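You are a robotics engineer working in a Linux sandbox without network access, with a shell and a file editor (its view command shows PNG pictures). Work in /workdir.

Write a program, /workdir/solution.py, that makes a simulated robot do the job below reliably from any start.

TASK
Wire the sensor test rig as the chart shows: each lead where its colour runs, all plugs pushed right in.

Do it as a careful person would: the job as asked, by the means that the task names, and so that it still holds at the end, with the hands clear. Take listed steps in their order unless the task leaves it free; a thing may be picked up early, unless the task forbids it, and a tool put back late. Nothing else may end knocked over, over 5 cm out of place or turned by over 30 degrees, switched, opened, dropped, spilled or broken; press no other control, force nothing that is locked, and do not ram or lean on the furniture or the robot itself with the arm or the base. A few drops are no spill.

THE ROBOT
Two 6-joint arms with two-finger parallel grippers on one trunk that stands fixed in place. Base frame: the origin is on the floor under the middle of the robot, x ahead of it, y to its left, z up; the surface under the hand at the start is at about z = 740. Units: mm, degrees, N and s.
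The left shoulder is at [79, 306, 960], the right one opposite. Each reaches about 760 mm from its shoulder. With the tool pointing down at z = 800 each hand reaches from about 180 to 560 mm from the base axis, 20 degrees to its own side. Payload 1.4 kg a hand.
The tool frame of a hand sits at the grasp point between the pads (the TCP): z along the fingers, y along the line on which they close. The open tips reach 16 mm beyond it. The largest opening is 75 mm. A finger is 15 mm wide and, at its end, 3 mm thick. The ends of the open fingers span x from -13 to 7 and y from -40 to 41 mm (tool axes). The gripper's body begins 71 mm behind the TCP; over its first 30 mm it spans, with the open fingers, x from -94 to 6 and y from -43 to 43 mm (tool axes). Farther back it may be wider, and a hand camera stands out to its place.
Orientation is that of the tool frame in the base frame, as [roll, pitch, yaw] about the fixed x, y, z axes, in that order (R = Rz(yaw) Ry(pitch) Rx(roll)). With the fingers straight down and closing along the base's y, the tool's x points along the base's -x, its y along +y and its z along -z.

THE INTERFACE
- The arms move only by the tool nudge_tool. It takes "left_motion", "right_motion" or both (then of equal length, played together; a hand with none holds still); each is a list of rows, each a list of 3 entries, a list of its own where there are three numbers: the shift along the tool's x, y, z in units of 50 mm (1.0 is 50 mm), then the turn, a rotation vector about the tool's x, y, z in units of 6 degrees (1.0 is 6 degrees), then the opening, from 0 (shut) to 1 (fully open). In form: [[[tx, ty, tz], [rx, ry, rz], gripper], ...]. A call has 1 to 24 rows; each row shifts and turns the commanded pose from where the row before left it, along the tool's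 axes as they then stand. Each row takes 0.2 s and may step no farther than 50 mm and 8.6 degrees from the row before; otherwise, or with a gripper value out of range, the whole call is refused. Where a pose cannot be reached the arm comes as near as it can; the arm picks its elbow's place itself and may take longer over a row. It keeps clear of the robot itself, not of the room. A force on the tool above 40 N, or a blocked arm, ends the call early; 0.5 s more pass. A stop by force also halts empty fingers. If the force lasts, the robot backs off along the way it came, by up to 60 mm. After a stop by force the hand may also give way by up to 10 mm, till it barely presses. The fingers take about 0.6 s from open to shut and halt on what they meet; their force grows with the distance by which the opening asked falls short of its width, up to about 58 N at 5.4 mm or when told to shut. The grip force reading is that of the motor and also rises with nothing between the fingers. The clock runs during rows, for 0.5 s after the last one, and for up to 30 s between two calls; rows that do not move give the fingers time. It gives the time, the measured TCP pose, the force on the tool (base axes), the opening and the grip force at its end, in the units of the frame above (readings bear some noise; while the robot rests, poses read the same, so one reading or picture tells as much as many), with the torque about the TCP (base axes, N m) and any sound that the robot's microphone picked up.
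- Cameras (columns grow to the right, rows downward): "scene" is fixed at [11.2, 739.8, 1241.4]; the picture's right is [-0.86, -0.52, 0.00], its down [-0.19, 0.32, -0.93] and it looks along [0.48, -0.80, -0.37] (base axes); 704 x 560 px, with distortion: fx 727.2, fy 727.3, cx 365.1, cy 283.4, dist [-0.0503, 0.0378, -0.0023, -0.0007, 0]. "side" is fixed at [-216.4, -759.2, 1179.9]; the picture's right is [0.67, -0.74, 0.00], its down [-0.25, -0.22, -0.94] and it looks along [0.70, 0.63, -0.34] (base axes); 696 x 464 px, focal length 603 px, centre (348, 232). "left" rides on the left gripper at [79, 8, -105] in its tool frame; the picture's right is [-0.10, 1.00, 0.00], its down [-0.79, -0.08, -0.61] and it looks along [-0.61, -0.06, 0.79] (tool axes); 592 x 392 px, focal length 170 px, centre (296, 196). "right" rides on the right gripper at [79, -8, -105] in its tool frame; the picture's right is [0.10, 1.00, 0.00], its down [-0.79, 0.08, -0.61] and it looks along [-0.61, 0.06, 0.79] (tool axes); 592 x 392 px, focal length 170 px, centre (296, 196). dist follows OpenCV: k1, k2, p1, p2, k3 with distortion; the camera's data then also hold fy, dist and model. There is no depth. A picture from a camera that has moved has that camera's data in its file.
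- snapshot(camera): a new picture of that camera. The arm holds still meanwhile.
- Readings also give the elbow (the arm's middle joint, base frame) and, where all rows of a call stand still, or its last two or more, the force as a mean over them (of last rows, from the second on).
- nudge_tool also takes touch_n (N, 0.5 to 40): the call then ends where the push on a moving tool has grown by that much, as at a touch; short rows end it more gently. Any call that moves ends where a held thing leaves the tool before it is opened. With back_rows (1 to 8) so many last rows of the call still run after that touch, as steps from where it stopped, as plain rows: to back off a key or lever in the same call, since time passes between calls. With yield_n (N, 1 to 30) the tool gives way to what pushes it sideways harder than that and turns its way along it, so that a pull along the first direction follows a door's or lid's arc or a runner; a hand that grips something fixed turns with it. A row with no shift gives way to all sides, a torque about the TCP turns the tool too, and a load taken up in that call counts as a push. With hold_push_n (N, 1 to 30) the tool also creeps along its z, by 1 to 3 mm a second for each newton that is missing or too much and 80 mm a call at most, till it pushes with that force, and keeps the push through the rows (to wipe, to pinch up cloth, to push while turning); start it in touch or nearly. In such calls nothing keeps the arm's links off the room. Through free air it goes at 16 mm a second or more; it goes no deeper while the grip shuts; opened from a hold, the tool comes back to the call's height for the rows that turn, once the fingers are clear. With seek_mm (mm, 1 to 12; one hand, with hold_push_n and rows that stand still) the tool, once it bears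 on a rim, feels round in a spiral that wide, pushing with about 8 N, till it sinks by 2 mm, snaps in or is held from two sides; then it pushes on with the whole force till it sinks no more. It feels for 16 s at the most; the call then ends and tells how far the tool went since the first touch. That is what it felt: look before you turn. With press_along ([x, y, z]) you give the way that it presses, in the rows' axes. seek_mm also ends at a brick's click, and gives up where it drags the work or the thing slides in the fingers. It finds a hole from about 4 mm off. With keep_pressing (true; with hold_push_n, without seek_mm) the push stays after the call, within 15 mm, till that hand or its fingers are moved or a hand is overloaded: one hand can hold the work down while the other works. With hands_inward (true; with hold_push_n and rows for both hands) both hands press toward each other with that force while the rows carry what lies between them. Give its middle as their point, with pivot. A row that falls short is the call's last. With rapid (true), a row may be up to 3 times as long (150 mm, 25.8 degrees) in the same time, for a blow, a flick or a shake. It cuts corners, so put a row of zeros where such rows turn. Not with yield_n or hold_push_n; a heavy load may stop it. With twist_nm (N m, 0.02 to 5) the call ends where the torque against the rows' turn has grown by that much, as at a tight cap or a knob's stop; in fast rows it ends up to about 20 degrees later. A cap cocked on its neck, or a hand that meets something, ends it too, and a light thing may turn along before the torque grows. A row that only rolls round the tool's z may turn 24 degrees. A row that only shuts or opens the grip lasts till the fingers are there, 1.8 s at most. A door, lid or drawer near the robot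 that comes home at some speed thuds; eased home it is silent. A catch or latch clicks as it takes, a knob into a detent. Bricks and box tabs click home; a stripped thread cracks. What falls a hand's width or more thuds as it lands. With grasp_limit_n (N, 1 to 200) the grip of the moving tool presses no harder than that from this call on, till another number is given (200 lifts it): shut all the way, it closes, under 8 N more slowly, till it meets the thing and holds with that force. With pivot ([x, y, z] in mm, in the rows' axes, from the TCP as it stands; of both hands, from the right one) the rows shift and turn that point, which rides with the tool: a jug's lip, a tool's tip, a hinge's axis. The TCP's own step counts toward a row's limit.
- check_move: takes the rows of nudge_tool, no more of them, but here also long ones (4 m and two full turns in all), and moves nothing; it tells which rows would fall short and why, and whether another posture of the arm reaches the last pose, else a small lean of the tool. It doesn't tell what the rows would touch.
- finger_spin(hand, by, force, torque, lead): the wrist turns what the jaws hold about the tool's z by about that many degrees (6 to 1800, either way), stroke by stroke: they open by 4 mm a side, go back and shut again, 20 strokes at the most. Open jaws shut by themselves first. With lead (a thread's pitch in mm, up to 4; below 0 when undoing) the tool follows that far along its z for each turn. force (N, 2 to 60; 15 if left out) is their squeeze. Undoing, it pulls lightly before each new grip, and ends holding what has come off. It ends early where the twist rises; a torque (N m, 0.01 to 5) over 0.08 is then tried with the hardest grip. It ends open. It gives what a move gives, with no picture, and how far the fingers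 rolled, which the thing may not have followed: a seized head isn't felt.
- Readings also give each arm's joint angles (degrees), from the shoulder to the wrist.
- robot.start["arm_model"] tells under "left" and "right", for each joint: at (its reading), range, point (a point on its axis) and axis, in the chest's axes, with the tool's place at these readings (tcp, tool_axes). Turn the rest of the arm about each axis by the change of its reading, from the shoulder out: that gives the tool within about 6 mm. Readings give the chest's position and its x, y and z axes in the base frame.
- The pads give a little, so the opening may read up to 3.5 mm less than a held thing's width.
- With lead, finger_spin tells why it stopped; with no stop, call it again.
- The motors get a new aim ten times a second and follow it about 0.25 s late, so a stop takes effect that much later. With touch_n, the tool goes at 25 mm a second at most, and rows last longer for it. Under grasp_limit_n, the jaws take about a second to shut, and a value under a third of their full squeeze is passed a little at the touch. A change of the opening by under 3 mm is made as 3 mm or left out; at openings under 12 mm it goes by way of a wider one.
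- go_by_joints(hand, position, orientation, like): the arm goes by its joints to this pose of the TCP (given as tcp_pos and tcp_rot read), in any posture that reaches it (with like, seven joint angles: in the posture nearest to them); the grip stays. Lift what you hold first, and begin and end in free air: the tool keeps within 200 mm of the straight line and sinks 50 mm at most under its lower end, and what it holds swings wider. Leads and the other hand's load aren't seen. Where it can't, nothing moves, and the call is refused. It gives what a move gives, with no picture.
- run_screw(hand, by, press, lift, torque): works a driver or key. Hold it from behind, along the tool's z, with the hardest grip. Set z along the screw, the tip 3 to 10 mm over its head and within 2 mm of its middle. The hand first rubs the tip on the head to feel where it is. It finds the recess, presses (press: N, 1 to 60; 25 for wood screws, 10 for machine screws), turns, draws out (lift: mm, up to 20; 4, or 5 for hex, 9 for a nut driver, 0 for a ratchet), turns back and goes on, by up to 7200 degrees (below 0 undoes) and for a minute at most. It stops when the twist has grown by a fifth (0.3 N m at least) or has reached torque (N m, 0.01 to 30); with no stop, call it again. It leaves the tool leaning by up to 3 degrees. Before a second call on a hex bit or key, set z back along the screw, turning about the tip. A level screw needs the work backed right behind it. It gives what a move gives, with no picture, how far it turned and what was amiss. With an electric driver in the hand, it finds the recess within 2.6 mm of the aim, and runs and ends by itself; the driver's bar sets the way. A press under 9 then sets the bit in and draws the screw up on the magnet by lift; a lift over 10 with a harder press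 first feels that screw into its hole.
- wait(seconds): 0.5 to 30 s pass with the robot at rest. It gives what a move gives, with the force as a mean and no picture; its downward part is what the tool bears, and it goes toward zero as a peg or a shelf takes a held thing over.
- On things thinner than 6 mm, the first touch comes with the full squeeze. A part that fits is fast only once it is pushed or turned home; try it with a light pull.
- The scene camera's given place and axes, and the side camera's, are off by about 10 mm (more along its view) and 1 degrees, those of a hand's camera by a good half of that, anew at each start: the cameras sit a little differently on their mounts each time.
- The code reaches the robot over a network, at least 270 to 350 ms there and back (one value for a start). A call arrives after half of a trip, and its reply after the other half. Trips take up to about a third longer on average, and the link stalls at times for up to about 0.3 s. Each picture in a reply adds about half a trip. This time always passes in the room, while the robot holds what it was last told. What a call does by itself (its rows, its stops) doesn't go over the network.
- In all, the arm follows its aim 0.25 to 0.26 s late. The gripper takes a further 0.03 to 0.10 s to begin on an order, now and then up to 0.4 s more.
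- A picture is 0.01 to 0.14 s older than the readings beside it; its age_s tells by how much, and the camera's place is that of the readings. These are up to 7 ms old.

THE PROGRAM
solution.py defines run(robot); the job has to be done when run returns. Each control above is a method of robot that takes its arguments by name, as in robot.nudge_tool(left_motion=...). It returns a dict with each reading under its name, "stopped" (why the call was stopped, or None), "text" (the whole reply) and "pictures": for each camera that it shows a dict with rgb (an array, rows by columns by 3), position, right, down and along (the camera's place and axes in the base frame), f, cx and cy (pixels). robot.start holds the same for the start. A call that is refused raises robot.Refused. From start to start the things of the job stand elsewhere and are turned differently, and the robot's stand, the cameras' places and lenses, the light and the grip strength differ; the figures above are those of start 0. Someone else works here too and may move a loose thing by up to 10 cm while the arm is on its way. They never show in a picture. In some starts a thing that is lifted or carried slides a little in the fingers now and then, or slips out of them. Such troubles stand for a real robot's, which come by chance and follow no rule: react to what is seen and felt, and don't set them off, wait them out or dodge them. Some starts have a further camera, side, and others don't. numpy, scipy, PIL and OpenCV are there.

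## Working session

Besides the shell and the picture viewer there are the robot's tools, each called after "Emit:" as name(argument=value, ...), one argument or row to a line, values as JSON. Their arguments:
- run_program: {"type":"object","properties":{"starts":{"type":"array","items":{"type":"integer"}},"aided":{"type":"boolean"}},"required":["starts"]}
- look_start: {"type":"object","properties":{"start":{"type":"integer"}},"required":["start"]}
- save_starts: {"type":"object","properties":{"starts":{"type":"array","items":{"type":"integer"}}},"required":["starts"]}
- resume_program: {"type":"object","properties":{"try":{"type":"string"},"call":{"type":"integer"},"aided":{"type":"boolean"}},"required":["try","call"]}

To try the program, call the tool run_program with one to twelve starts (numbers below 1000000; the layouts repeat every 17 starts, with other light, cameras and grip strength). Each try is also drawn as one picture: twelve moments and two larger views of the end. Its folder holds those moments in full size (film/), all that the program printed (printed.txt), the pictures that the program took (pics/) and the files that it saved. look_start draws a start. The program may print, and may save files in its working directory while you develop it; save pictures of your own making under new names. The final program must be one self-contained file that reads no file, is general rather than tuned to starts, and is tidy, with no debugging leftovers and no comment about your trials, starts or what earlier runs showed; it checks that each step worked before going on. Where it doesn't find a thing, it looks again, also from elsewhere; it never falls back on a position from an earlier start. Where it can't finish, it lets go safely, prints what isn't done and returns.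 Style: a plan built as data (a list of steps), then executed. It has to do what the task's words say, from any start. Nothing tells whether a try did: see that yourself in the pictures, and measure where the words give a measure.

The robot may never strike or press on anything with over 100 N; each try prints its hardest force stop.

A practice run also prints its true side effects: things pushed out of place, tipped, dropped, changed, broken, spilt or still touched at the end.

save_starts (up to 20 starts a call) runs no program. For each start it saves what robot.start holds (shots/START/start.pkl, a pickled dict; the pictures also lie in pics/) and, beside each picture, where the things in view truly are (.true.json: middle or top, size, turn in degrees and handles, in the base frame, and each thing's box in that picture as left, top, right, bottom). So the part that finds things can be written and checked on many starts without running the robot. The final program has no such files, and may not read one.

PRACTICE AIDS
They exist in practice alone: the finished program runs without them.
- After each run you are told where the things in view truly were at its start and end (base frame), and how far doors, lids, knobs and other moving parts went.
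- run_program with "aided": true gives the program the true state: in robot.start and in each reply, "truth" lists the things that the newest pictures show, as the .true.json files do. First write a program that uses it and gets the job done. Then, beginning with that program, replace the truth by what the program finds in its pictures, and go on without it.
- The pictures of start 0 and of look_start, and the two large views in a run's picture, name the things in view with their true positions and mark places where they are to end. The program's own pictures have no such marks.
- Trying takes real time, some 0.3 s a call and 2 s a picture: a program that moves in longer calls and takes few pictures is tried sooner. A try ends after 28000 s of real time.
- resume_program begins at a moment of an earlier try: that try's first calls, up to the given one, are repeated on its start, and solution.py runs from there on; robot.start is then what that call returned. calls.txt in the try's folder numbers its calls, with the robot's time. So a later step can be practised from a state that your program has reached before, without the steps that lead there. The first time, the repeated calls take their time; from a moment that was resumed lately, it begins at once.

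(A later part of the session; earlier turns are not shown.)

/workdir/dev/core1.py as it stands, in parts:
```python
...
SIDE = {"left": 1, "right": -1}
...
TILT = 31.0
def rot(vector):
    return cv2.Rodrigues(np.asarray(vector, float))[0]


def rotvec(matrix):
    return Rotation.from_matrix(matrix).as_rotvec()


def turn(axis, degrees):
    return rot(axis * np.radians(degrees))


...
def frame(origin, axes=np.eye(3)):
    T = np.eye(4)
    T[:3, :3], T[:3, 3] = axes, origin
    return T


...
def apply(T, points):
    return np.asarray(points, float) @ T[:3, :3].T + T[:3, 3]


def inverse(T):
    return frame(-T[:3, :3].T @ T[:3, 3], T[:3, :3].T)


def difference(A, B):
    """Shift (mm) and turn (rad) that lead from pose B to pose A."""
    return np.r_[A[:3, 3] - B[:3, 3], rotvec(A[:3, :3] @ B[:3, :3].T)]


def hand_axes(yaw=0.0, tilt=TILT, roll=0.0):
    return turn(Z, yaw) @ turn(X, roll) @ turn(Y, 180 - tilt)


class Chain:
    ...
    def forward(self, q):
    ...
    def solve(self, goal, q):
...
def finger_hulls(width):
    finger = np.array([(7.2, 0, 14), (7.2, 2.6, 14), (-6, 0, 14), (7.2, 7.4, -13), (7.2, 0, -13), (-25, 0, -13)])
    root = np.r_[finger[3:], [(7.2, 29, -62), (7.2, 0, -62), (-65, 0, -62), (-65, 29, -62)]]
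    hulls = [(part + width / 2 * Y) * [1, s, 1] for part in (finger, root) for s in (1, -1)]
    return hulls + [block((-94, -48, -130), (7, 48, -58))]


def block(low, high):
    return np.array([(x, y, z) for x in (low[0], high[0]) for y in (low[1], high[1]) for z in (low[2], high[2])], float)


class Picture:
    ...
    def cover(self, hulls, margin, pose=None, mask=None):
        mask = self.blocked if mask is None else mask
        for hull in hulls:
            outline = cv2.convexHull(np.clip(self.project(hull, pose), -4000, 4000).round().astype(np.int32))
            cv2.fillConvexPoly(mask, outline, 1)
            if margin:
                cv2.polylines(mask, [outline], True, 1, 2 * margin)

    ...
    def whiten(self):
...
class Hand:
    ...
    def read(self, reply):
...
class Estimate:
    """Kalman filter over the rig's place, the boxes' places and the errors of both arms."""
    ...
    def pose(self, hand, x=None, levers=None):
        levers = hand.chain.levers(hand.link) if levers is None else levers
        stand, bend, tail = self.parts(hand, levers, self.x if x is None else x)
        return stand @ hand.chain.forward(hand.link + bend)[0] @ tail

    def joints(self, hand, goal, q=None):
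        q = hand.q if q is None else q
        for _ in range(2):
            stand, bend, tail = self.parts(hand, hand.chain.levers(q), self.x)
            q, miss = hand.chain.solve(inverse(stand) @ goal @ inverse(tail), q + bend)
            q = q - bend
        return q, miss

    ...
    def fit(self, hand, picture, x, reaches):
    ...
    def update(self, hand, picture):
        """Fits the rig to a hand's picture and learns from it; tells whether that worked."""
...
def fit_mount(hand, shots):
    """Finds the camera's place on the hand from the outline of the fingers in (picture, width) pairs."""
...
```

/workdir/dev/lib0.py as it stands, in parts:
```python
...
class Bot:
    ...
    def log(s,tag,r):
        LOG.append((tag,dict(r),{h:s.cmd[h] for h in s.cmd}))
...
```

View /workdir/pics/z.png

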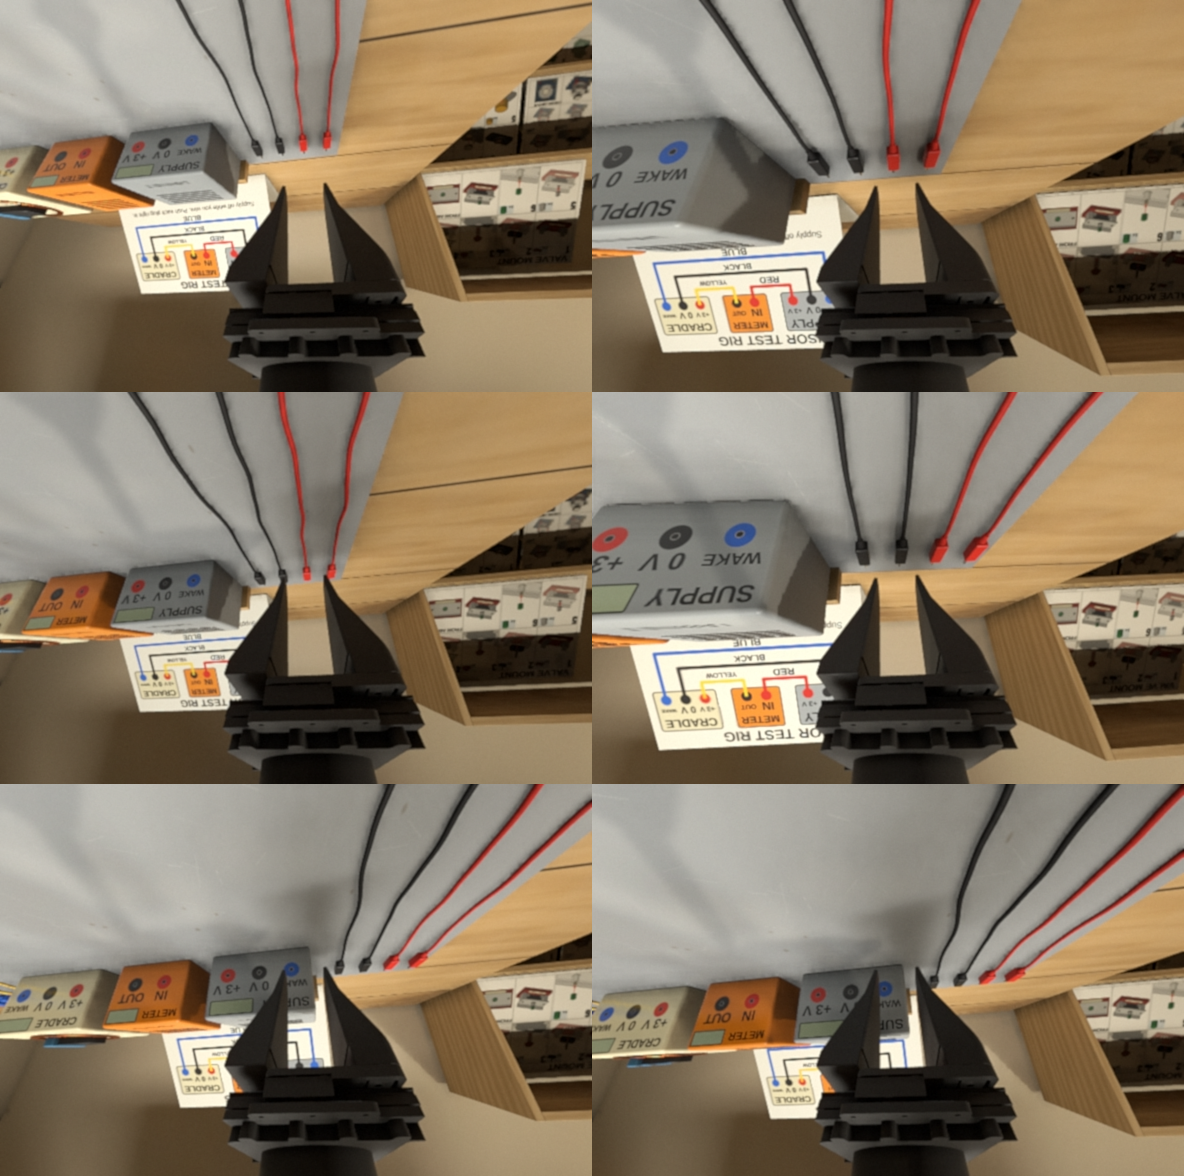

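```bash
cd /workdir/dev; cat > devlog.py <<'EOF'


# ---- development logging (not part of the final program)
import pickle as _pickle, traceback as _tb, time as _time
np.set_printoptions(suppress=True, linewidth=220, precision=1)
_LOG, _NOTES = [], open("notes.txt", "w")


def note(*a):
    print(*a, file=_NOTES, flush=True)


class _Spy:
    def __init__(self, robot):
        self._r, self.start, self.Refused, self.truth = robot, robot.start, robot.Refused, {}
        self.calls = 0
        _LOG.append(("start", {}, dict(robot.start)))
        self.all_truth = robot.start.get("truth")

    def __getattr__(self, name):
        def call(**kw):
            reply = getattr(self._r, name)(**kw)
            self.calls += 1
            _LOG.append((name, kw, dict(reply)))
            if name == "snapshot":
                self.all_truth = reply.get("truth")
            elif reply.get("stopped") or "hold_push_n" in kw:
                note("   #%d" % self.calls, name, {k: v for k, v in kw.items() if "motion" not in k}, "stopped:", reply.get("stopped"), "|",
                     " ".join(l for l in reply["text"].split("\n") if not l.startswith(("left_", "right_", "chest", "clock")))[:600])
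            return reply
        return call


_run = run


def run(robot):
    try:
        _run(_Spy(robot))
    except Exception:
        note(_tb.format_exc())
        print("CRASH", _tb.format_exc()[-300:])
    _pickle.dump(_LOG, open("log.pkl", "wb"))
EOF
cat > exp1.py <<'EOF'


class Cell:
    def __init__(self, robot):
        self.robot, self.rig = robot, Estimate()
        self.hands = {name: Hand(name, robot.start) for name in SIDE}

    def send(self, hand, aims=(), step=30, still=0, **options):
        rows = []
        for aim in aims:
            move = inverse(hand.aim) @ aim
            shift, spin = move[:3, 3], rotvec(move[:3, :3])
            n = int(max(1, np.ceil(np.linalg.norm(shift) / step), np.ceil(np.degrees(np.linalg.norm(spin)) / 6)))
            rows += [(rot(-spin * k / n) @ shift / n / 50, np.degrees(spin) / n / 6) for k in range(n)]
            hand.aim = aim
        rows += [(np.zeros(3), np.zeros(3))] * still
        rows = [[shift.tolist(), spin.tolist(), min(1.0, hand.opening / 75)] for shift, spin in rows]
        for k in range(0, len(rows), 24):
            reply = self.robot.nudge_tool(**{hand.name + "_motion": rows[k:k + 24]}, **options)
            for each in self.hands.values():
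                each.read(reply)
            if reply["stopped"]:
                break
        if reply["stopped"] or options:
            hand.aim, hand.heading = hand.read_pose, np.zeros(6)
        return reply

    def go(self, hand, *goals, step=30, **options):
        q, aims = hand.link, []
        lag = hand.chain.solve(hand.aim, hand.q)[0] - q
        for goal in goals:
            want, miss = self.rig.joints(hand, goal, q)
            if miss > 1: note("UNREACHABLE", miss, goal[:3, 3])
            heading = np.where(np.abs(want - q) > 0.02, np.sign(want - q), hand.heading)
            lag = lag + (heading - hand.heading) / 2 * (0.75 * hand.SLACK + 2 * hand.PLAY)
            aims += [hand.chain.forward(q + lag)[0], hand.chain.forward(want + lag)[0]]
            q, hand.heading = want, heading
        reply = self.send(hand, aims, step, **options)
        self.tell(hand, "go", goals[-1])
        return reply

    def tell(self, hand, tag, goal=None):
        T = self.rig.pose(hand)
        d = difference(T, goal if goal is not None else frame(np.zeros(3), hand_axes()))
        note("#%d" % self.robot.calls, tag, hand.name, "at", T[:3, 3], "err", d[:3], np.degrees(d[3:]), "lag", np.round(hand.chain.solve(hand.aim, hand.q)[0] - hand.q, 2).tolist(), "F", hand.force, "w", hand.width)

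    def settle(self, hand, goal, tolerance=0.8, tries=5):
        for _ in range(tries):
            miss = difference(goal, self.rig.pose(hand))
            if np.linalg.norm(miss[:3]) < tolerance and np.degrees(np.linalg.norm(miss[3:])) < 1:
                return True
            self.go(hand, goal, step=10)
        return False

    def look(self, hand, extra=()):
        data = self.robot.snapshot(camera=hand.name)["pictures"][hand.name]
        before = self.rig.pose(hand)
        picture = Picture(data, before @ hand.mount)
        picture.cover(finger_hulls(hand.width) + list(extra), 3, hand.mount)
        picture.whiten()
        ok = self.rig.update(hand, picture)
        d = difference(self.rig.pose(hand), before)
        note("#%d" % self.robot.calls, "look", ok, "share %.2f score %.0f" % (picture.fit["share"], picture.fit["score"]), d[:3], np.degrees(d[3:]))
        _LOG[-1][1].update(pose=self.rig.pose(hand), mount=hand.mount, width=hand.width, x=self.rig.x.copy())
        return picture


def at(x, y, z, yaw=0.0, tilt=TILT, roll=0.0):
    return frame((x, y, z), hand_axes(yaw, tilt, roll))


def run(robot):
    cell = Cell(robot)
    meter = [t for t in robot.start["truth"] if t["name"] == "current meter"]
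    for name, hand in cell.hands.items():
        s = SIDE[name]
        hand.opening = 30
        cell.send(hand, [at(300, 380 * s, 980, tilt=25)], still=2)
        shot = robot.snapshot(camera=name)["pictures"][name]
        hand.mount, quality, x = fit_mount(hand, [(Picture(robot.start["pictures"][name], None), 75), (Picture(shot, None), hand.width)])
        note("mount", quality, x)
    hand = cell.hands["left"]
    cell.send(hand, [at(300, 150, 930)])
    cell.look(hand)
    meter += [t for t in robot.all_truth if t["name"] == "current meter"]
    note(meter[-1])
    to_rig = inverse(frame(meter[-1]["centre"][:2] + [751], turn(Z, (meter[-1]["yaw"] + 45) % 90 - 45)))

    def truth(colour):
        out = [(apply(to_rig, t["centre"]), t["yaw"], t.get("tilt")) for t in robot.all_truth if t["name"] == colour + " test plug"]
        note("   truth", colour, out, [(t["name"][-6:], apply(to_rig, t["centre"]), t["yaw"]) for t in robot.all_truth if t["name"] in ("bench supply", "current meter")])
        return out

    for goal in (at(-120, 40, 90, yaw=-10), at(-110, 145, 70), at(-120, 300, 100, yaw=10)):
        cell.go(hand, goal)
        cell.look(hand)
    for colour, y, box, label in (("black", 255, "supply", "0V"), ("red", 335, "meter", "IN"), ("red", 375, "supply", "+3V")):
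        roll = -8 if y == 255 else 0
        hand.opening = 28
        cell.go(hand, at(-110, y + 25, 90), at(-20, y + 15, 70, roll=roll))
        cell.look(hand)
        centre = min(truth(colour), key=lambda t: abs(t[0][1] - y))[0] - 2.3 * X
        plug = frame(centre * [1, 1, 0] + 6.5 * Z)
        grasp = plug @ frame((0, 0, 0), turn(X, roll)) @ at(-9, 0, 10.5)
        cell.settle(hand, frame(20 * Z) @ grasp, 1.5)
        cell.look(hand)
        cell.settle(hand, frame(20 * Z) @ grasp, 1.0)
        cell.go(hand, frame(4 * Z) @ grasp, step=8)
        cell.settle(hand, grasp, 1.0)
        cell.look(hand)
        held = inverse(cell.rig.pose(hand)) @ plug
        hand.opening = 0
        cell.send(hand, still=4)
        cell.tell(hand, "shut")
        held = inverse(at(-9, 0, 10.5)); 
        d = apply(inverse(cell.rig.pose(hand)), plug[:3, 3]); held[[0, 2], 3] = d[[0, 2]]
        hull = [apply(held, block((-60, -8, -14), (29, 8, 8)))]
        cell.look(hand, hull); truth(colour)
        cell.go(hand, frame(40 * Z) @ grasp, step=10)
        cell.look(hand, hull); truth(colour); note("   expect", apply(cell.rig.pose(hand) @ held, 2.3 * X))
        socket = cell.rig.socket(box, label)
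        before = lambda gap, up=0: cell.rig.socket(box, label) @ frame((-29 - gap, 0, up)) @ inverse(held)
        cell.go(hand, at(-120, y + 10, 80), before(35, 40), step=20)
        cell.look(hand, hull); truth(colour); note("   expect", apply(cell.rig.pose(hand) @ held, 2.3 * X))
        cell.go(hand, before(15, 0), step=10)
        cell.look(hand, hull); truth(colour); note("   expect", apply(cell.rig.pose(hand) @ held, 2.3 * X))
        cell.settle(hand, before(4), 0.7)
        cell.look(hand, hull); truth(colour); note("   expect", apply(cell.rig.pose(hand) @ held, 2.3 * X))
        cell.settle(hand, before(4), 0.7)
        along = cell.rig.pose(hand)[:3, :3].T @ socket[:3, 0]
        cell.send(hand, still=5, hold_push_n=20, seek_mm=4, press_along=along.tolist())
        cell.tell(hand, "seek")
        cell.look(hand, hull); truth(colour); note("   expect", apply(cell.rig.pose(hand) @ held, 2.3 * X))
        hand.opening = 24
        cell.send(hand, still=3)
        cell.tell(hand, "opened")
        cell.look(hand, hull); truth(colour)
        cell.go(hand, frame((-5, 0, 50)) @ cell.rig.pose(hand), step=10)
        cell.look(hand); truth(colour)
        cell.go(hand, frame((-50, 0, 10)) @ cell.rig.pose(hand))
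        cell.look(hand); truth(colour)
    cell.go(hand, at(-150, 300, 200))
EOF
cat core1.py exp1.py devlog.py > ../solution.py; cat ../shots/2/pics/000_scene.true.json | head -c 900
```

```text
{"time_s": 0.0, "things": [{"name": "red test lead", "centre": [332.0, 345.0, 754.0], "corners": [[228.0, 362.0, 753.0], [230.0, 331.0, 753.0], [453.0, 325.0, 757.0], [453.0, 365.0, 757.0]], "top_z": 758.0, "box": [131, 190, 262, 222]}, {"name": "red test plug", "centre": [477.0, 365.0, 757.0], "size": [13.0, 13.0, 53.0], "yaw": 90.0, "tilt": 90, "foot_top_z": [751.0, 764.0], "box": [257, 179, 268, 187]}, {"name": "red test plug", "centre": [477.0, 325.0, 757.0], "size": [13.0, 13.0, 53.0], "yaw": 90.0, "tilt": 90, "foot_top_z": [751.0, 764.0]}, {"name": "black test lead", "centre": [332.0, 265.0, 754.0], "corners": [[229.0, 280.0, 753.0], [226.0, 252.0, 753.0], [453.0, 245.0, 757.0], [453.0, 285.0, 757.0]], "top_z": 758.0, "box": [140, 204, 264, 244]}, {"name": "black test plug", "centre": [477.0, 285.0, 757.0], "size": [13.0, 13.0, 53.0], "yaw": 90.0, "tilt": 90, "foot_top_z": [751.0, 
```

Emit:
run_program(
  starts=[2],
  aided=true,
)

```text
start 2: the program ran to its end; ended at 210 s after 130 calls; force stops 0; side effects: none; picture: runs/004_start2/film.png
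truly, at the start (base frame, mm): red test lead middle [332.0, 345.0, 754.0]; red test plug middle [477.0, 365.0, 757.0], turned 90.0 degrees; red test plug middle [477.0, 325.0, 757.0], turned 90.0 degrees; black test lead middle [332.0, 265.0, 754.0]; black test plug middle [477.0, 285.0, 757.0], turned 90.0 degrees; black test plug middle [477.0, 245.0, 757.0], turned 90.0 degrees; yellow test lead middle [333.0, -285.0, 754.0]; yellow test plug middle [478.0, -265.0, 757.0], turned 90.0 degrees; yellow test plug middle [478.0, -305.0, 757.0], turned 90.0 degrees; blue test lead middle [332.0, -365.0, 754.0]; blue test plug middle [478.0, -345.0, 757.0], turned 90.0 degrees; blue test plug middle [478.0, -385.0, 757.0], turned 90.0 degrees; sensor cradle middle [460.0, -155.0, 800.0], turned -90.0 degrees; current meter middle [460.0, -10.0, 793.0], turned -90.0 degrees; grey parts board middle [365.0, -10.0, 768.0], turned -90.0 degrees; bench supply middle [460.0, 135.0, 793.0], turned -90.0 degrees
truly, at the end (base frame, mm): red test lead middle [264.0, 116.0, 758.0]; red test plug middle [393.0, 96.0, 783.0], turned 89.0 degrees; red test plug middle [383.0, 7.0, 757.0], turned 47.0 degrees; black test lead middle [302.0, 240.0, 757.0]; black test plug middle [477.0, 285.0, 757.0], turned 91.0 degrees; black test plug middle [392.0, 136.0, 782.0], turned 88.0 degrees; yellow test lead middle [332.0, -285.0, 754.0]; yellow test plug middle [477.0, -265.0, 757.0], turned 90.0 degrees; yellow test plug middle [477.0, -305.0, 757.0], turned 90.0 degrees; blue test lead middle [332.0, -365.0, 754.0]; blue test plug middle [477.0, -345.0, 757.0], turned 90.0 degrees; blue test plug middle [477.0, -385.0, 757.0], turned 90.0 degrees; bench supply middle [462.0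, 136.0, 793.0], turned -90.0 degrees; sensor cradle middle [461.0, -155.0, 800.0], turned -90.0 degrees; grey parts board middle [366.0, -10.0, 768.0], turned -90.0 degrees; current meter middle [462.0, -10.0, 793.0], turned -90.0 degrees
```

```bash
cd /workdir; sed 's/array//g; s/  */ /g' runs/004_start2/notes.txt | cut -c1-420 | head -120
```

```text
mount 0.6463414634146342 [ 5.6 -6.9 4.6 0.3 -0.3 -0.4 -0.4]
mount 0.8170731707317073 [-0.5 -1.6 -1.6 0.9 0.1 0.4 -0.4]
#6 look True share 0.85 score 195 [ 13.4 -59.4 1.8] [ 1.1 -0.8 -1.9]
{'name': 'current meter', 'centre': [460.0, -10.0, 793.0], 'size': [100.0, 100.0, 85.0], 'yaw': -90.0, 'tilt': 0, 'foot_top_z': [751.0, 836.0]}
#7 go left at [-119.1 35.6 95.5] err [ 0.9 -4.4 5.5] [-0.2 -0.8 0.7] lag [0.22, 1.08, -0.26, -1.43, 0.12, -0.06] F [-3.4 6.4 0. ] w 30.5
#8 look True share 0.82 score 175 [4.7 1.1 1.6] [ 0.1 -0.1 -0. ]
#9 go left at [-111.6 142.6 66.8] err [-1.6 -2.4 -3.2] [-0.1 0.1 -0.7] lag [-0.56, -0.3, 0.17, -0.62, -0.28, -0.4] F [ 3.1 -3.1 1.2] w 30.5
#10 look True share 0.82 score 170 [0.6 1.4 1.1] [-0.3 0. 0.2]
#11 go left at [-116.6 301.3 100.8] err [3.4 1.3 0.8] [-0.1 -0.3 0.2] lag [-0.15, -0.71, 0.6, 0.42, -0.1, -0.3] F [ 3.1 -1.1 -1. ] w 30.5
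#12 look True share 0.88 score 115 [ 0.4 -2.9 -0.4] [-0.2 0. 0. ]
#13 go left at [-21.1 272.4 69. ] err [-1.1 2.4 -1. ] [0.3 0.1 0.3] lag [0.06, 0.25, -0.48, -0.08, -0.41, 0.46] F [-6. -1. 0.7] w 27.5
#14 look True share 0.78 score 85 [0.7 0.6 1.5] [ 0.2 -0.4 -0.2]
 truth black [(([ 17., 295., 6.]), 90.0, 90), (([ 17., 255., 6.]), 90.0, 90)] [('supply', ([ 0., 145., 42.]), -90.0), (' meter', ([ 0., 0., 42.]), -90.0)]
#15 go left at [ 3.2 255.9 37.8] err [-2.5 -0.6 0.9] [ 0.1 0. -0.4] lag [0.33, 0.74, -0.98, -0.14, 0.34, 0.69] F [-3.2 1.9 0.5] w 27.5
#16 go left at [ 6.2 255.3 37. ] err [ 0.5 -1.2 0.1] [-0.2 0. 0.2] lag [-0.22, 0.66, -0.88, -0.13, 0.39, 0.3] F [-3. -0.5 1.6] w 27.5
#17 look True share 0.65 score 57 [ 0.5 -0.2 -0.4] [0.1 0.2 0.1]
#18 go left at [ 5.5 255.1 35.7] err [-0.2 -1.4 -1.2] [-0. 0.2 -0.2] lag [-0.34, -0.54, 0.03, -0.22, -0.25, -0.33] F [ 3.5 -0.8 -1.1] w 27.5
#19 go left at [ 5.9 257.2 35.8] err [ 0.2 0.7 -1.1] [0.2 0.2 0.2] lag [-0.34, -0.75, 0.29, -0.43, 0.16, -0.36] F [ 2.9 -0.8 -2.6] w 27.5
#20 go left at [ 6.1 256.6 36.7] err [ 0.4 0.1 -0.2] [-0. 0.1 -0.1] lag [-0.29, -0.87, 0.41, -0.55, -0.42, -0.26] F [ 3.8 -0.3 -1.7] w 27.5
#21 go left at [ 6.4 256.5 26. ] err [0.7 0.1 5.1] [-0.1 -0.5 -0. ] lag [0.16, 0.97, 0.18, -0.65, 0.37, 0.38] F [1.5 0.6 3.3] w 27.5
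#22 go left at [ 6.6 256.5 18.6] err [0.9 0. 1.7] [-0.1 -0.3 0.1] lag [0.25, 1.22, -0.6, -0.58, 0.41, 0.26] F [-2.6 1.5 3.1] w 27.5
#23 go left at [ 6.8 256.5 18.1] err [1.1 0.1 1.2] [-0.1 -0.2 0. ] lag [0.3, 1.34, -0.56, 0.27, 0.48, -0.36] F [-3.7 0.1 4.4] w 27.5
#24 go left at [ 6.8 256.9 17.9] err [1.1 0.4 1. ] [ 0.1 -0.2 -0. ] lag [0.27, 1.45, 0.31, 0.33, 0.41, -0.27] F [ 0.4 -0.3 4.8] w 27.5
#25 go left at [ 7.1 256.8 18.1] err [1.4 0.3 1.2] [ 0. -0.3 0.1] lag [0.3, 1.56, 0.28, 0.54, -0.36, 0.31] F [-0.4 1.2 5. ] w 27.5
#26 go left at [ 7.1 256.7 17.9] err [1.4 0.2 1. ] [ 0. -0.3 0.1] lag [0.33, 1.64, 0.3, 0.76, -0.38, 0.38] F [-0.6 1.3 6.5] w 27.5
#27 look True share 0.66 score 52 [ 0.1 -0.1 0.5] [ 0. 0. -0.1]
#28 shut left at [ 6.8 256.7 17.4] err [ 6.8 256.7 17.4] [-7.8 -0.2 -0. ] lag [0.28, 1.49, 0.35, 0.8, -0.65, 0.42] F [-2.7 1.5 6. ] w 12.0
#29 look True share 0.61 score 46 [ 0.7 0.2 -0.3] [0. 0. 0.]
 truth black [(([ 17., 295., 6.]), 90.0, 90), (([ 18., 257., 7.]), 90.0, 92)] [('supply', ([ 0., 145., 42.]), -90.0), (' meter', ([ 0., 0., 42.]), -90.0)]
#30 go left at [ -2.1 256.1 46.9] err [ -7.8 -0.4 -10. ] [0.2 1.8 0.1] lag [0.09, -0.44, -1.04, 0.49, -0.74, 0.11] F [-3.1 1. -2.4] w 12.0
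#31 look True share 0.72 score 65 [-0.2 -0.1 -0.3] [-0. -0. -0.1]
 truth black [(([ 17., 295., 6.]), 90.0, 90), (([ 8., 256., 37.]), 90.0, 90)] [('supply', ([ 0., 145., 42.]), -90.0), (' meter', ([ 0., 0., 42.]), -90.0)]
 expect [ 7.5 254.5 35.4]
#32 go left at [-121.1 142. 83.5] err [-0.2 -3. 1. ] [-0.3 0.1 -0.4] lag [-0.19, 0.56, -0.8, 0.34, 0.29, 0.05] F [-1.6 3.4 -1.2] w 12.0
#33 look True share 0.86 score 169 [-1.2 0.6 0.2] [ 0. -0. 0.]
 truth black [(([ 17., 295., 6.]), 90.0, 90), (([-111., 142., 73.]), 90.0, 92)] [('supply', ([ 0., 145., 42.]), -90.0), (' meter', ([ 0., 0., 42.]), -90.0)]
 expect [-112.1 142.5 72.7]
#34 go left at [-99.2 147.1 43.9] err [1.8 2.1 1.4] [-0.2 -0.3 0.2] lag [-0.09, 0.78, -1.02, 0.01, -0.3, -0.3] F [-3. -0.3 2.3] w 12.0
#35 look True share 0.84 score 159 [-0.5 -0.1 -0.7] [0.1 0. 0. ]
 truth black [(([ 17., 295., 6.]), 90.0, 90), (([-89., 147., 32.]), 90.0, 92)] [('supply', ([ 0., 145., 42.]), -90.0), (' meter', ([ 0., 0., 42.]), -90.0)]
 expect [-89.5 147.1 32.2]
#36 go left at [-90.7 143.2 42.7] err [-0.8 -1.8 0.1] [ 0. -0.1 -0.1] lag [-0.5, 0.79, -0.99, 0.72, -0.54, -0.58] F [-3.7 0.5 -0.5] w 12.0
#37 go left at [-89.7 145.2 42.7] err [0.2 0.1 0.2] [ 0.1 -0. -0.2] lag [-0.48, 0.82, -0.94, 0.7, -0.52, -0.32] F [-3.1 0.4 0.2] w 12.0
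#38 look True share 0.84 score 156 [0.4 0.1 0.2] [-0. 0. 0.1]
 truth black [(([ 17., 295., 6.]), 90.0, 90), (([-78., 145., 32.]), 90.0, 92)] [('supply', ([ 0., 145., 42.]), -90.0), (' meter', ([ 0., 0., 42.]), -90.0)]
 expect [-79.2 145.3 31.9]
#39 go left at [-89.5 145.5 42.9] err [0.4 0.3 0.3] [ 0.1 0.1 -0. ] lag [-0.03, -0.23, 0.08, -0.33, 0.15, 0.41] F [ 1.5 0.2 -0.3] w 12.0
 #40 nudge_tool {'hold_push_n': 20, 'seek_mm': 4, 'press_along': [-0.8578591548273202, 0.0012232471543496028, 0.5138834246649288]} stopped: None | left joints allow a turn about the tool's z of: [150.0, -90.0] the left tool went since the first touch: [5.5, 1.3, 3.0]
#40 seek left at [-75.4 147.5 45.8] err [-75.4 147.5 45.8] [ 1. 7. -2.5] lag [0.0, 0.0, 0.0, 0.0, 0.0, 0.0] F [-8.4 -3.9 4.8] w 11.9
#41 look True share 0.83 score 154 [-3.4 -0.9 0.1] [-0.1 0.2 -0.3]
 truth black [(([ 17., 295., 6.]), 90.0, 90), (([-68., 146., 34.]), 87.0, 85)] [('supply', ([ 1., 145., 42.]), -90.0), (' meter', ([ 0., 0., 42.]), -90.0)]
 expect [-70.1 146.3 33.6]
#42 opened left at [-76.3 145.2 46.6] err [-76.3 145.2 46.6] [ 0.6 6.7 -2.7] lag [-0.15, 0.06, 0.05, 0.65, -0.08, -0.17] F [-10.2 -4.2 4.2] w 23.7
#43 look True share 0.82 score 149 [-0. -1.3 0.4] [ 0. -0. -0.]
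 truth black [(([ 17., 295., 6.]), 90.0, 90), (([-69., 147., 31.]), 88.0, 92)] [('supply', ([ 1., 146., 42.]), -90.0), (' meter', ([ 0., 0., 42.]), -90.0)]
#44 go left at [-46.7 148.3 107.3] err [34.6 4.4 10.3] [ 0.1 -10.4 3. ] lag [0.49, 1.18, -3.19, 11.28, -5.39, 0.03] F [-1.6 0.6 -2.8] w 23.9
#45 look False share 0.10 score 17 [ 0.6 0.9 -0.1] [-0. -0.1 0.1]
 truth black [(([ 17., 295., 6.]), 90.0, 90), (([-69., 147., 31.]), 88.0, 93)] [('supply', ([ 1., 146., 42.]), -90.0), (' meter', ([ 0., 0., 42.]), -90.0)]
#46 go left at [-79.2 150.7 117.1] err [16.9 1.6 -0.1] [ 0. -2.6 0.8] lag [1.5, -0.35, -1.99, 14.94, -6.45, 1.04] F [ 4.5 -1.8 -0.1] w 23.9
#47 look True share 0.81 score 163 [-0.8 0.3 -0.2] [-0.1 -0.1 0.2]
 truth black [(([ 17., 295., 6.]), 90.0, 90), (([-69., 147., 31.]), 88.0, 93)] [('supply', ([ 1., 146., 42.]), -90.0), (' meter', ([ 0., 0., 42.]), -90.0)]
#48 go left at [-11.8 314.9 92.1] err [ 8.2 -35.1 22.1] [-9. -3.9 -0.9] lag [0.72, 3.79, -3.66, 15.38, 1.65, -3.96] F [-5.5 0.5 -0.6] w 27.9
#49 look True share 0.68 score 62 [ 2.1 2.5 -1.9] [ 0. -0. 0.2]
 truth red [(([ 17., 375., 6.]), 90.0, 90), (([ 17., 335., 6.]), 90.0, 90)] [('supply', ([ 1., 146., 42.]), -90.0), (' meter', ([ 0., 0., 42.]), -90.0)]
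#50 go left at [ 12.3 340.6 44.9] err [6.6 5.6 7.9] [0.3 1. 0.3] lag [0.94, 3.44, -0.12, 11.15, 1.29, -4.23] F [-4.7 0. 0.9] w 27.9
#51 go left at [ 8.5 332.2 37. ] err [ 2.8 -2.8 -0. ] [-0.2 -0. -0.2] lag [0.57, 1.98, 1.31, 11.03, 0.67, -3.88] F [ 3.9 1.6 -0.1] w 27.9
#52 go left at [ 4. 333.3 33.7] err [-1.7 -1.7 -3.3] [ 0.1 0.5 -0.3] lag [-0.09, 1.54, 1.21, 11.11, 1.22, -4.42] F [ 3.3 -0.4 0.5] w 27.9
#53 go left at [ 3.8 336.7 33.8] err [-1.9 1.7 -3.2] [-0. 0.4 0.3] lag [0.16, 1.26, 0.33, 11.86, 0.52, -3.83] F [-1.2 0. -1.6] w 27.9
#54 go left at [ 4.1 335.7 35.5] err [-1.6 0.7 -1.5] [-0. 0.4 0.1] lag [0.65, 1.11, 0.31, 11.66, 0.51, -3.82] F [ 1.7 1.1 -2.8] w 27.9
#55 look True share 0.71 score 30 [-0.6 -1.6 2.3] [-0.1 0.2 -0.1]
#56 go left at [ 7.5 335. 39.1] err [ 1.8 -0. 2.1] [-0. -0.5 -0. ] lag [0.29, 2.41, 1.05, 11.25, 1.38, -4.47] F [2.8 0. 0.6] w 27.9
#57 go left at [ 6.1 335. 38. ] err [ 0.4 -0. 1. ] [-0.1 -0.1 0. ] lag [0.26, 2.43, 1.05, 11.93, 1.32, -4.53] F [-0.5 -0.9 1.7] w 27.9
#58 go left at [ 5.9 334.9 37.8] err [ 0.2 -0.1 0.8] [-0.1 -0.1 0. ] lag [0.28, 2.57, 1.0, 11.97, 1.39, -4.55] F [ 0.7 -0.7 1.6] w 27.9
#59 go left at [ 5.2 335.4 20.3] err [-0.5 0.4 -0.7] [0. 0.7 0.1] lag [0.11, 2.28, 1.72, 10.22, 1.28, -4.64] F [-6.4 0.8 2.5] w 27.9
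#60 go left at [ 12.5 335.6 18.9] err [6.8 0.6 1.9] [ 0.1 -0.9 0. ] lag [0.18, 1.94, 2.49, 10.71, 0.61, -4.57] F [ 0.6 -0.4 1.8] w 27.9
#61 go left at [ 8.1 335.3 16.8] err [ 2.4 0.3 -0.2] [ 0. -0.4 0. ] lag [0.08, 0.8, 2.62, 12.01, 0.59, -4.59] F [ 4.4 0.5 -2.2] w 27.9
#62 go left at [ 7. 335. 16.2] err [ 1.3 -0. -0.8] [-0. -0.4 -0. ] lag [0.31, 0.62, 2.44, 12.79, 0.7, -4.6] F [-0.7 -0.6 0.1] w 27.9
#63 go left at [ 5.2 335.7 16.8] err [-0.5 0.7 -0.2] [0.2 0.1 0.1] lag [0.06, 0.65, 1.59, 12.72, 1.13, -4.65] F [ 3.1 1.3 -3.4] w 27.9
#64 look True share 0.62 score 18 [-0. -0.6 0.3] [-0. 0. -0.]
#65 shut left at [ 4.3 334.6 17. ] err [ 4.3 334.6 17. ] [0. 0.4 0.1] lag [0.08, 0.64, 1.71, 12.32, 1.38, -4.72] F [ 0.5 0.5 -0.2] w 12.0
#66 look True share 0.60 score 18 [ 0.1 -0.5 -0. ] [-0. 0.1 -0. ]
 truth red [(([ 17., 375., 6.]), 90.0, 90), (([ 17., 334., 7.]), 90.0, 91)] [('supply', ([ 1., 146., 42.]), -90.0), (' meter', ([ 0., 0., 42.]), -90.0)]
#67 go left at [ -3.5 333.2 54.3] err [-9.2 -1.8 -2.7] [-0. 0.6 -0.2] lag [0.08, 1.54, -0.36, 12.82, 0.62, -4.55] F [ 2.8 -0.4 -2.6] w 12.0
#68 look True share 0.67 score 36 [-0.2 0.3 -0.6] [ 0.1 0. -0. ]
 truth red [(([ 17., 375., 6.]), 90.0, 90), (([ 8., 334., 44.]), 90.0, 90)] [('supply', ([ 1., 146., 42.]), -90.0), (' meter', ([ 0., 0., 42.]), -90.0)]
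 expect [ 8.9 333.4 43.1]
#69 go left at [-91.9 66.6 72.8] err [32.1 46.5 -9.1] [12.9 -5. 1.1] lag [3.48, -1.42, 1.23, 11.29, -9.64, 2.18] F [-3. 7.6 0.6] w 11.9
#70 look True share 0.84 score 176 [-0.1 -1.7 -0.9] [ 0. -0.3 0. ]
 truth red [(([ 11., 374., 6.]), 118.0, 90), (([-78., 67., 63.]), 92.0, 97)] [(' meter', ([ 0., 0., 42.]), -90.0), ('supply', ([ 1., 146., 42.]), -90.0)]
 expect [-78.3 67.3 63. ]
#71 go left at [-100.6 19. 41.6] err [ 3.3 -1.1 -0.3] [ 0.8 0.2 -1. ] lag [3.84, -2.22, 3.35, 9.86, -10.21, 3.55] F [ 2.2 -2.1 0.6] w 11.9
#72 look True share 0.75 score 138 [ 0.2 0.8 -1.2] [-0.1 -0. -0.1]
 truth red [(([ 11., 372., 6.]), 127.0, 90), (([-87., 20., 30.]), 89.0, 92)] [(' meter', ([ 0., 0., 42.]), -90.0), ('supply', ([ 1., 146., 42.]), -90.0)]
 expect [-87.7 19.6 30. ]
#73 go left at [-92.4 17.2 43.6] err [ 0.6 -3. 1.6] [-0.6 -0.3 -0. ] lag [3.15, -2.08, 2.67, 10.22, -10.12, 3.37] F [-2.9 1.8 0.3] w 11.9
#74 go left at [-91.8 21.5 42.5] err [1.2 1.3 0.6] [-0.1 0.1 0.4] lag [3.44, -1.98, 3.43, 10.77, -9.33, 2.59] F [-1.4 1.5 1.5] w 11.9
#75 go left at [-91.2 21. 42.5] err [1.8 0.9 0.6] [-0. -0.2 0.3] lag [4.0, -1.93, 3.45, 10.2, -9.55, 2.5] F [ 2.5 -2.8 1.1] w 11.9
#76 go left at [-93.8 21.5 41.3] err [-0.8 1.3 -0.6] [ 0.1 0.3 -0. ] lag [4.13, -1.89, 3.28, 10.75, -10.0, 2.56] F [ 1.3 -0.7 0.9] w 11.9
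#77 go left at [-92.7 18.9 41.7] err [ 0.3 -1.3 -0.2] [-0.2 -0.1 -0.1] lag [4.07, -1.96, 2.53, 10.38, -9.25, 3.16] F [-1.9 2.4 1.6] w 11.9
#78 look True share 0.83 score 152 [-0.1 0.8 0.1] [ 0. -0. -0.]
 truth red [(([ 10., 371., 6.]), 129.0, 90), (([-80., 20., 32.]), 90.0, 92)] [(' meter', ([ 0., 0., 42.]), -90.0), ('supply', ([ 1., 146., 42.]), -90.0)]
 expect [-80.1 19.6 31.4]
 #79 nudge_tool {'hold_push_n': 20, 'seek_mm': 4, 'press_along': [-0.8557986280885918, 0.0026820766080452104, 0.517302150224366]} stopped: None | left joints allow a turn about the tool's z of: [160.0, -80.0] the left tool went since the first touch: [4.5, 1.0, 0.1]
#79 seek left at [-82.9 18.6 41.7] err [-82.9 18.6 41.7] [ 3.7 12.9 -5. ] lag [0.0, 0.0, 0.0, 0.0, 0.0, 0.0] F [-14.4 3.9 2.2] w 11.9
#80 look True share 0.73 score 127 [-1.9 -1.6 0.1] [ 0.1 -0. -0.3]
 truth red [(([ 9., 370., 6.]), 130.0, 90), (([-74., 17., 29.]), 84.0, 78)] [(' meter', ([ 2., 0., 42.]), -90.0), ('supply', ([ 1., 146., 42.]), -90.0)]
 expect [-74.7 16.7 28.8]
#81 opened left at [-83.2 14.2 42. ] err [-83.2 14.2 42. ] [ 3.1 12.5 -5.1] lag [-0.26, -0.05, 0.08, 0.69, 0.24, -0.38] F [-13.1 0.6 1. ] w 23.8
#82 look True share 0.76 score 126 [-1.3 -1.9 0.2] [-0.2 -0. -0.1]
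 truth red [(([ 9., 370., 6.]), 132.0, 90), (([-72., 7., 6.]), 40.0, 90)] [(' meter', ([ 1., 1., 42.]), -91.0), ('supply', ([ 1., 146., 42.]), -90.0)]
#83 go left at [-62.7 12.1 87.9] err [26.8 -0.2 -4.2] [-0.3 -6.9 2.6] lag [0.58, -0.63, -2.04, 7.78, -4.49, -0.97] F [-4.4 -1.3 -4.7] w 23.9
#84 look True share 0.76 score 156 [0.2 0.5 0.3] [ 0.1 -0. 0.2]
 truth red [(([ 10., 370., 6.]), 132.0, 90), (([-72., 7., 6.]), 40.0, 90)] [(' meter', ([ 1., 0., 42.]), -90.0), ('supply', ([ 1., 146., 42.]), -90.0)]
#85 go left at [-82.5 6.8 105.9] err [30. -5.8 7.6] [-2.1 -6. 1.4] lag [1.71, -0.7, -0.97, 12.7, -7.51, -0.1] F [ 3.8 -5.1 0.5] w 23.9
#86 look True share 0.83 score 175 [1.4 1.8 0. ] [-0. -0.1 0.3]
 truth red [(([ 9., 370., 6.]), 132.0, 90), (([-72., 7., 6.]), 40.0, 90)] [(' meter', ([ 1., 0., 42.]), -90.0), ('supply', ([ 1., 146., 42.]), -90.0)]
#87 go left at [-17.2 338.1 68.4] err [ 2.8 -51.9 -1.6] [-12.7 -5. -1.8] lag [0.44, 1.23, -7.55, 21.13, 4.35, -6.94] F [-5.4 -0.3 1.2] w 27.9
#88 look True share 0.60 score 56 [ 0.7 2.5 -1. ] [-0.1 0.2 -0.1]
 truth red [(([ 9., 370., 6.]), 132.0, 90), (([-72., 7., 6.]), 40.0, 90)] [('supply', ([ 1., 146., 42.]), -90.0), (' meter', ([ 1., 0., 42.]), -90.0)]
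#89 go left at [ -4.1 372.9 43.4] err [-1.8 2.9 6.4] [-0.4 2. -0.5] lag [0.72, 1.35, -4.88, 16.82, 4.81, -6.71] F [-4.5 0.8 1.3] w 27.9
```

View /workdir/runs/004_start2/film.png

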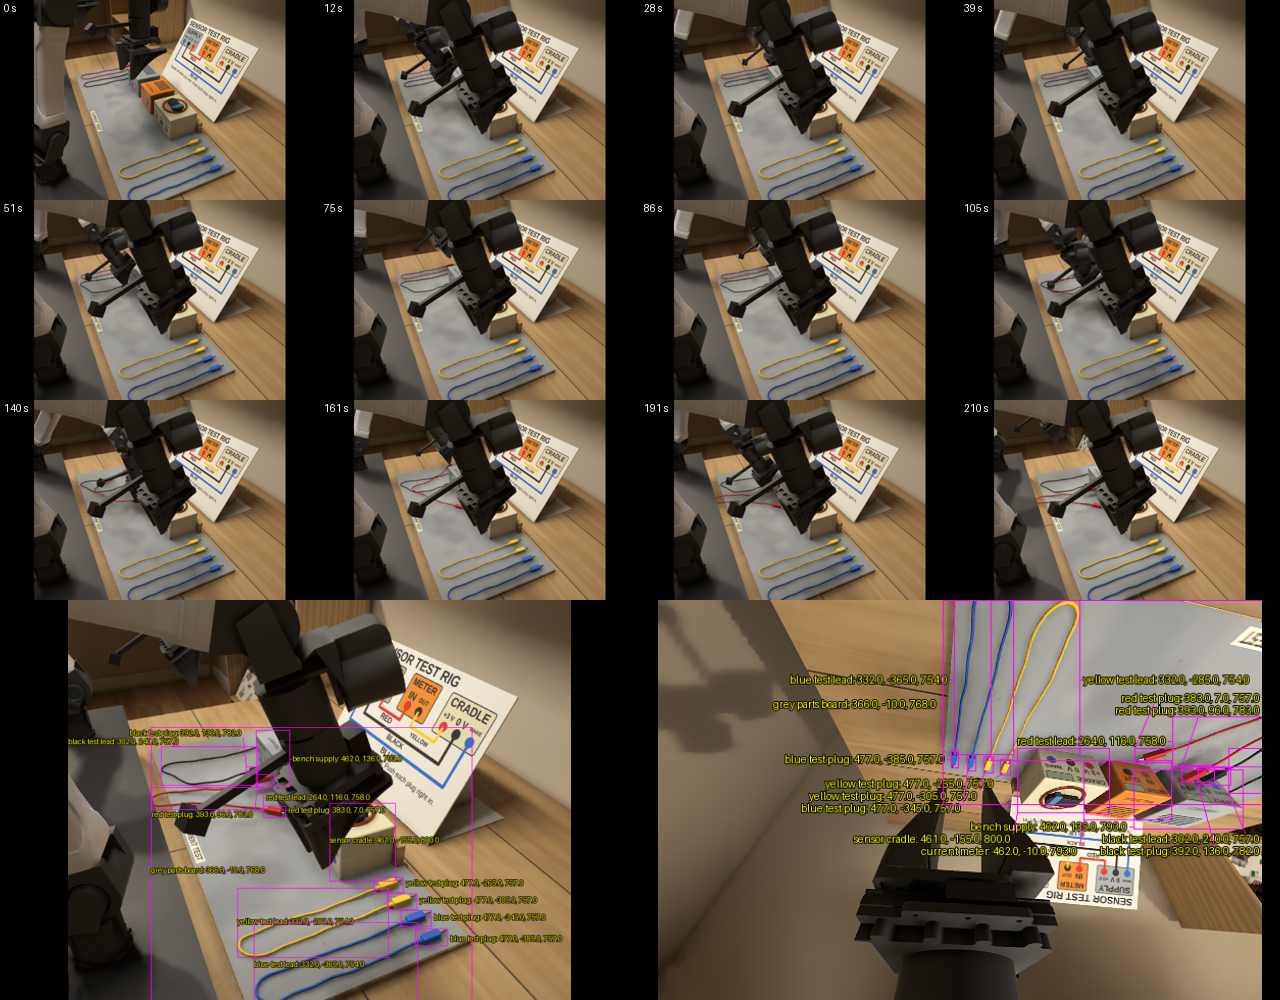

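```bash
cd /workdir/dev; grep -n "seek" -A3 ../runs/004_start2/notes.txt | sed 's/array//g; s/  */ /g' | tail -12 | cut -c1-330; cat > k1.py <<'EOF'
from core1 import *
import pickle
np.set_printoptions(suppress=True,linewidth=200,precision=2)
A=[];
for s in (2,4,16):
    L=pickle.load(open(f'../runs/003_start{s}/log.pkl','rb'));st=L[0][1]
    H={n:Hand(n,st) for n in SIDE}
    prev=L[0][2]
    for n in SIDE:
      rows=[]
      for tag,r,c in L[1:]:
        if tag=='snap': continue
        h=H[n];h.read(r)
        if np.allclose(c[n][0],prev[n][0]): continue
        prev=c
        qc=h.chain.solve(frame(*c[n]),h.q)[0]
        T,pts,ax=h.chain.forward(h.q)
        tau=np.cross(ax,T[:3,3]-pts)@h.force/1000+ax@np.array(r[n+'_moment'])
        rows.append(np.r_[qc-h.q,tau])
      rows=np.array(rows)
      fit=[np.polyfit(np.radians(rows[:,j]),-rows[:,6+j],1) for j in range(6)]
      print(s,n,len(rows),'K',np.array(fit)[:,0],'off',np.array(fit)[:,1],'res',np.array([np.std(np.polyval(fit[j],np.radians(rows[:,j]))+rows[:,6+j]) for j in range(6)]),'tau sd',rows[:,6:].std(0))
T,pts,ax=h.chain.forward(h.q);print(h.q,T,pts,ax)
EOF
python3 k1.py
```

```text
--
103: #79 nudge_tool {'hold_push_n': 20, 'seek_mm': 4, 'press_along': [-0.8557986280885918, 0.0026820766080452104, 0.517302150224366]} stopped: None | left joints allow a turn about the tool's z of: [160.0, -80.0] the left tool went since the first touch: [4.5, 1.0, 0.1]
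104:#79 seek left at [-82.9 18.6 41.7] err [-82.9 18.6 41.7] [ 3.7 12.9 -5. ] lag [0.0, 0.0, 0.0, 0.0, 0.0, 0.0] F [-14.4 3.9 2.2] w 11.9
105-#80 look True share 0.73 score 127 [-1.9 -1.6 0.1] [ 0.1 -0. -0.3]
106- truth red [(([ 9., 370., 6.]), 130.0, 90), (([-74., 17., 29.]), 84.0, 78)] [(' meter', ([ 2., 0., 42.]), -90.0), ('supply', ([ 1., 146., 42.]), -90.0)]
107- expect [-74.7 16.7 28.8]
--
162: #122 nudge_tool {'hold_push_n': 20, 'seek_mm': 4, 'press_along': [-0.8648426871223399, 0.009222896669047865, 0.50195823004314]} stopped: stopped in row 5 (left hand): it sank and bears again, or is held from two sides; the commanded pose is now the measured one | left joints allow a turn about the tool's z of: [160.0, -80.0
163:#122 seek left at [-90.1 107.1 44. ] err [-90.1 107.1 44. ] [-0.3 5.3 -3. ] lag [0.0, 0.0, 0.0, 0.0, 0.0, 0.0] F [-0.7 -0.8 1.2] w 11.9
164-#123 look True share 0.83 score 156 [1.5 1. 0.6] [ 0. -0. 0.2]
165- truth red [(([-67., 107., 32.]), 87.0, 88), (([-77., 17., 6.]), 47.0, 90)] [('supply', ([ 2., 146., 42.]), -90.0), (' meter', ([ 2., 0., 42.]), -90.0)]
166- expect [-78.1 107.6 33.5]
2 left 31 K [ 23.     9.52  87.17 -17.09   3.54   7.13] off [ 0.19 -0.06 -0.01 -0.18 -0.11  0.05] res [0.31 0.67 0.86 0.75 0.14 0.09] tau sd [0.33 0.68 1.33 0.77 0.14 0.1 ]
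2 right 32 K [ 19.96  12.14 101.89 -35.87  -2.32   8.04] off [-0.01 -0.02 -0.16 -0.09  0.02 -0.  ] res [0.33 0.6  0.88 0.82 0.15 0.13] tau sd [0.34 0.62 1.43 0.89 0.15 0.14]
4 left 27 K [ 45.32   9.24  90.86 -24.06  -8.13  14.18] off [-0.05 -0.04 -0.31 -0.22  0.01  0.02] res [0.31 0.76 0.85 0.86 0.13 0.12] tau sd [0.4  0.77 1.44 0.9  0.15 0.17]
4 right 36 K [26.56 27.79 79.27  6.43 -8.05  8.65] off [ 0.05 -0.17 -0.12 -0.17 -0.02  0.01] res [0.35 0.7  1.16 0.81 0.15 0.13] tau sd [0.38 0.78 1.37 0.82 0.16 0.14]
16 left 31 K [ 40.82   0.45 128.3  -31.77   0.01   7.14] off [ 0.05 -0.1  -0.2  -0.21 -0.05  0.01] res [0.39 0.83 0.97 1.1  0.17 0.14] tau sd [0.43 0.83 1.74 1.15 0.17 0.15]
16 right 36 K [ 20.4    9.39 122.27 -26.44  -9.48   8.44] off [ 0.06 -0.08 -0.04 -0.13 -0.01  0.01] res [0.39 0.84 0.92 1.04 0.12 0.14] tau sd [0.41 0.85 1.69 1.07 0.14 0.15]
[-20.76 -17.84 120.71  53.27  81.63 -18.64] [[  -0.9     0.01    0.43  297.9 ]
 [   0.      1.     -0.01 -379.  ]
 [  -0.43   -0.     -0.9   978.2 ]
 [   0.      0.      0.      1.  ]] [[  60.   -299.9   919.  ]
 [  78.76 -306.96  959.9 ]
 [   3.05 -278.33 1211.21]
 [ 238.97 -367.69 1215.1 ]
 [ 300.66 -391.16 1163.35]
 [ 281.89 -378.52 1115.41]] [[ 0.    0.    1.  ]
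 [ 0.35  0.94  0.  ]
 [ 0.35  0.94  0.  ]
 [ 0.35  0.94 -0.  ]
 [-0.86  0.32 -0.4 ]
 [ 0.43 -0.01 -0.9 ]]
```

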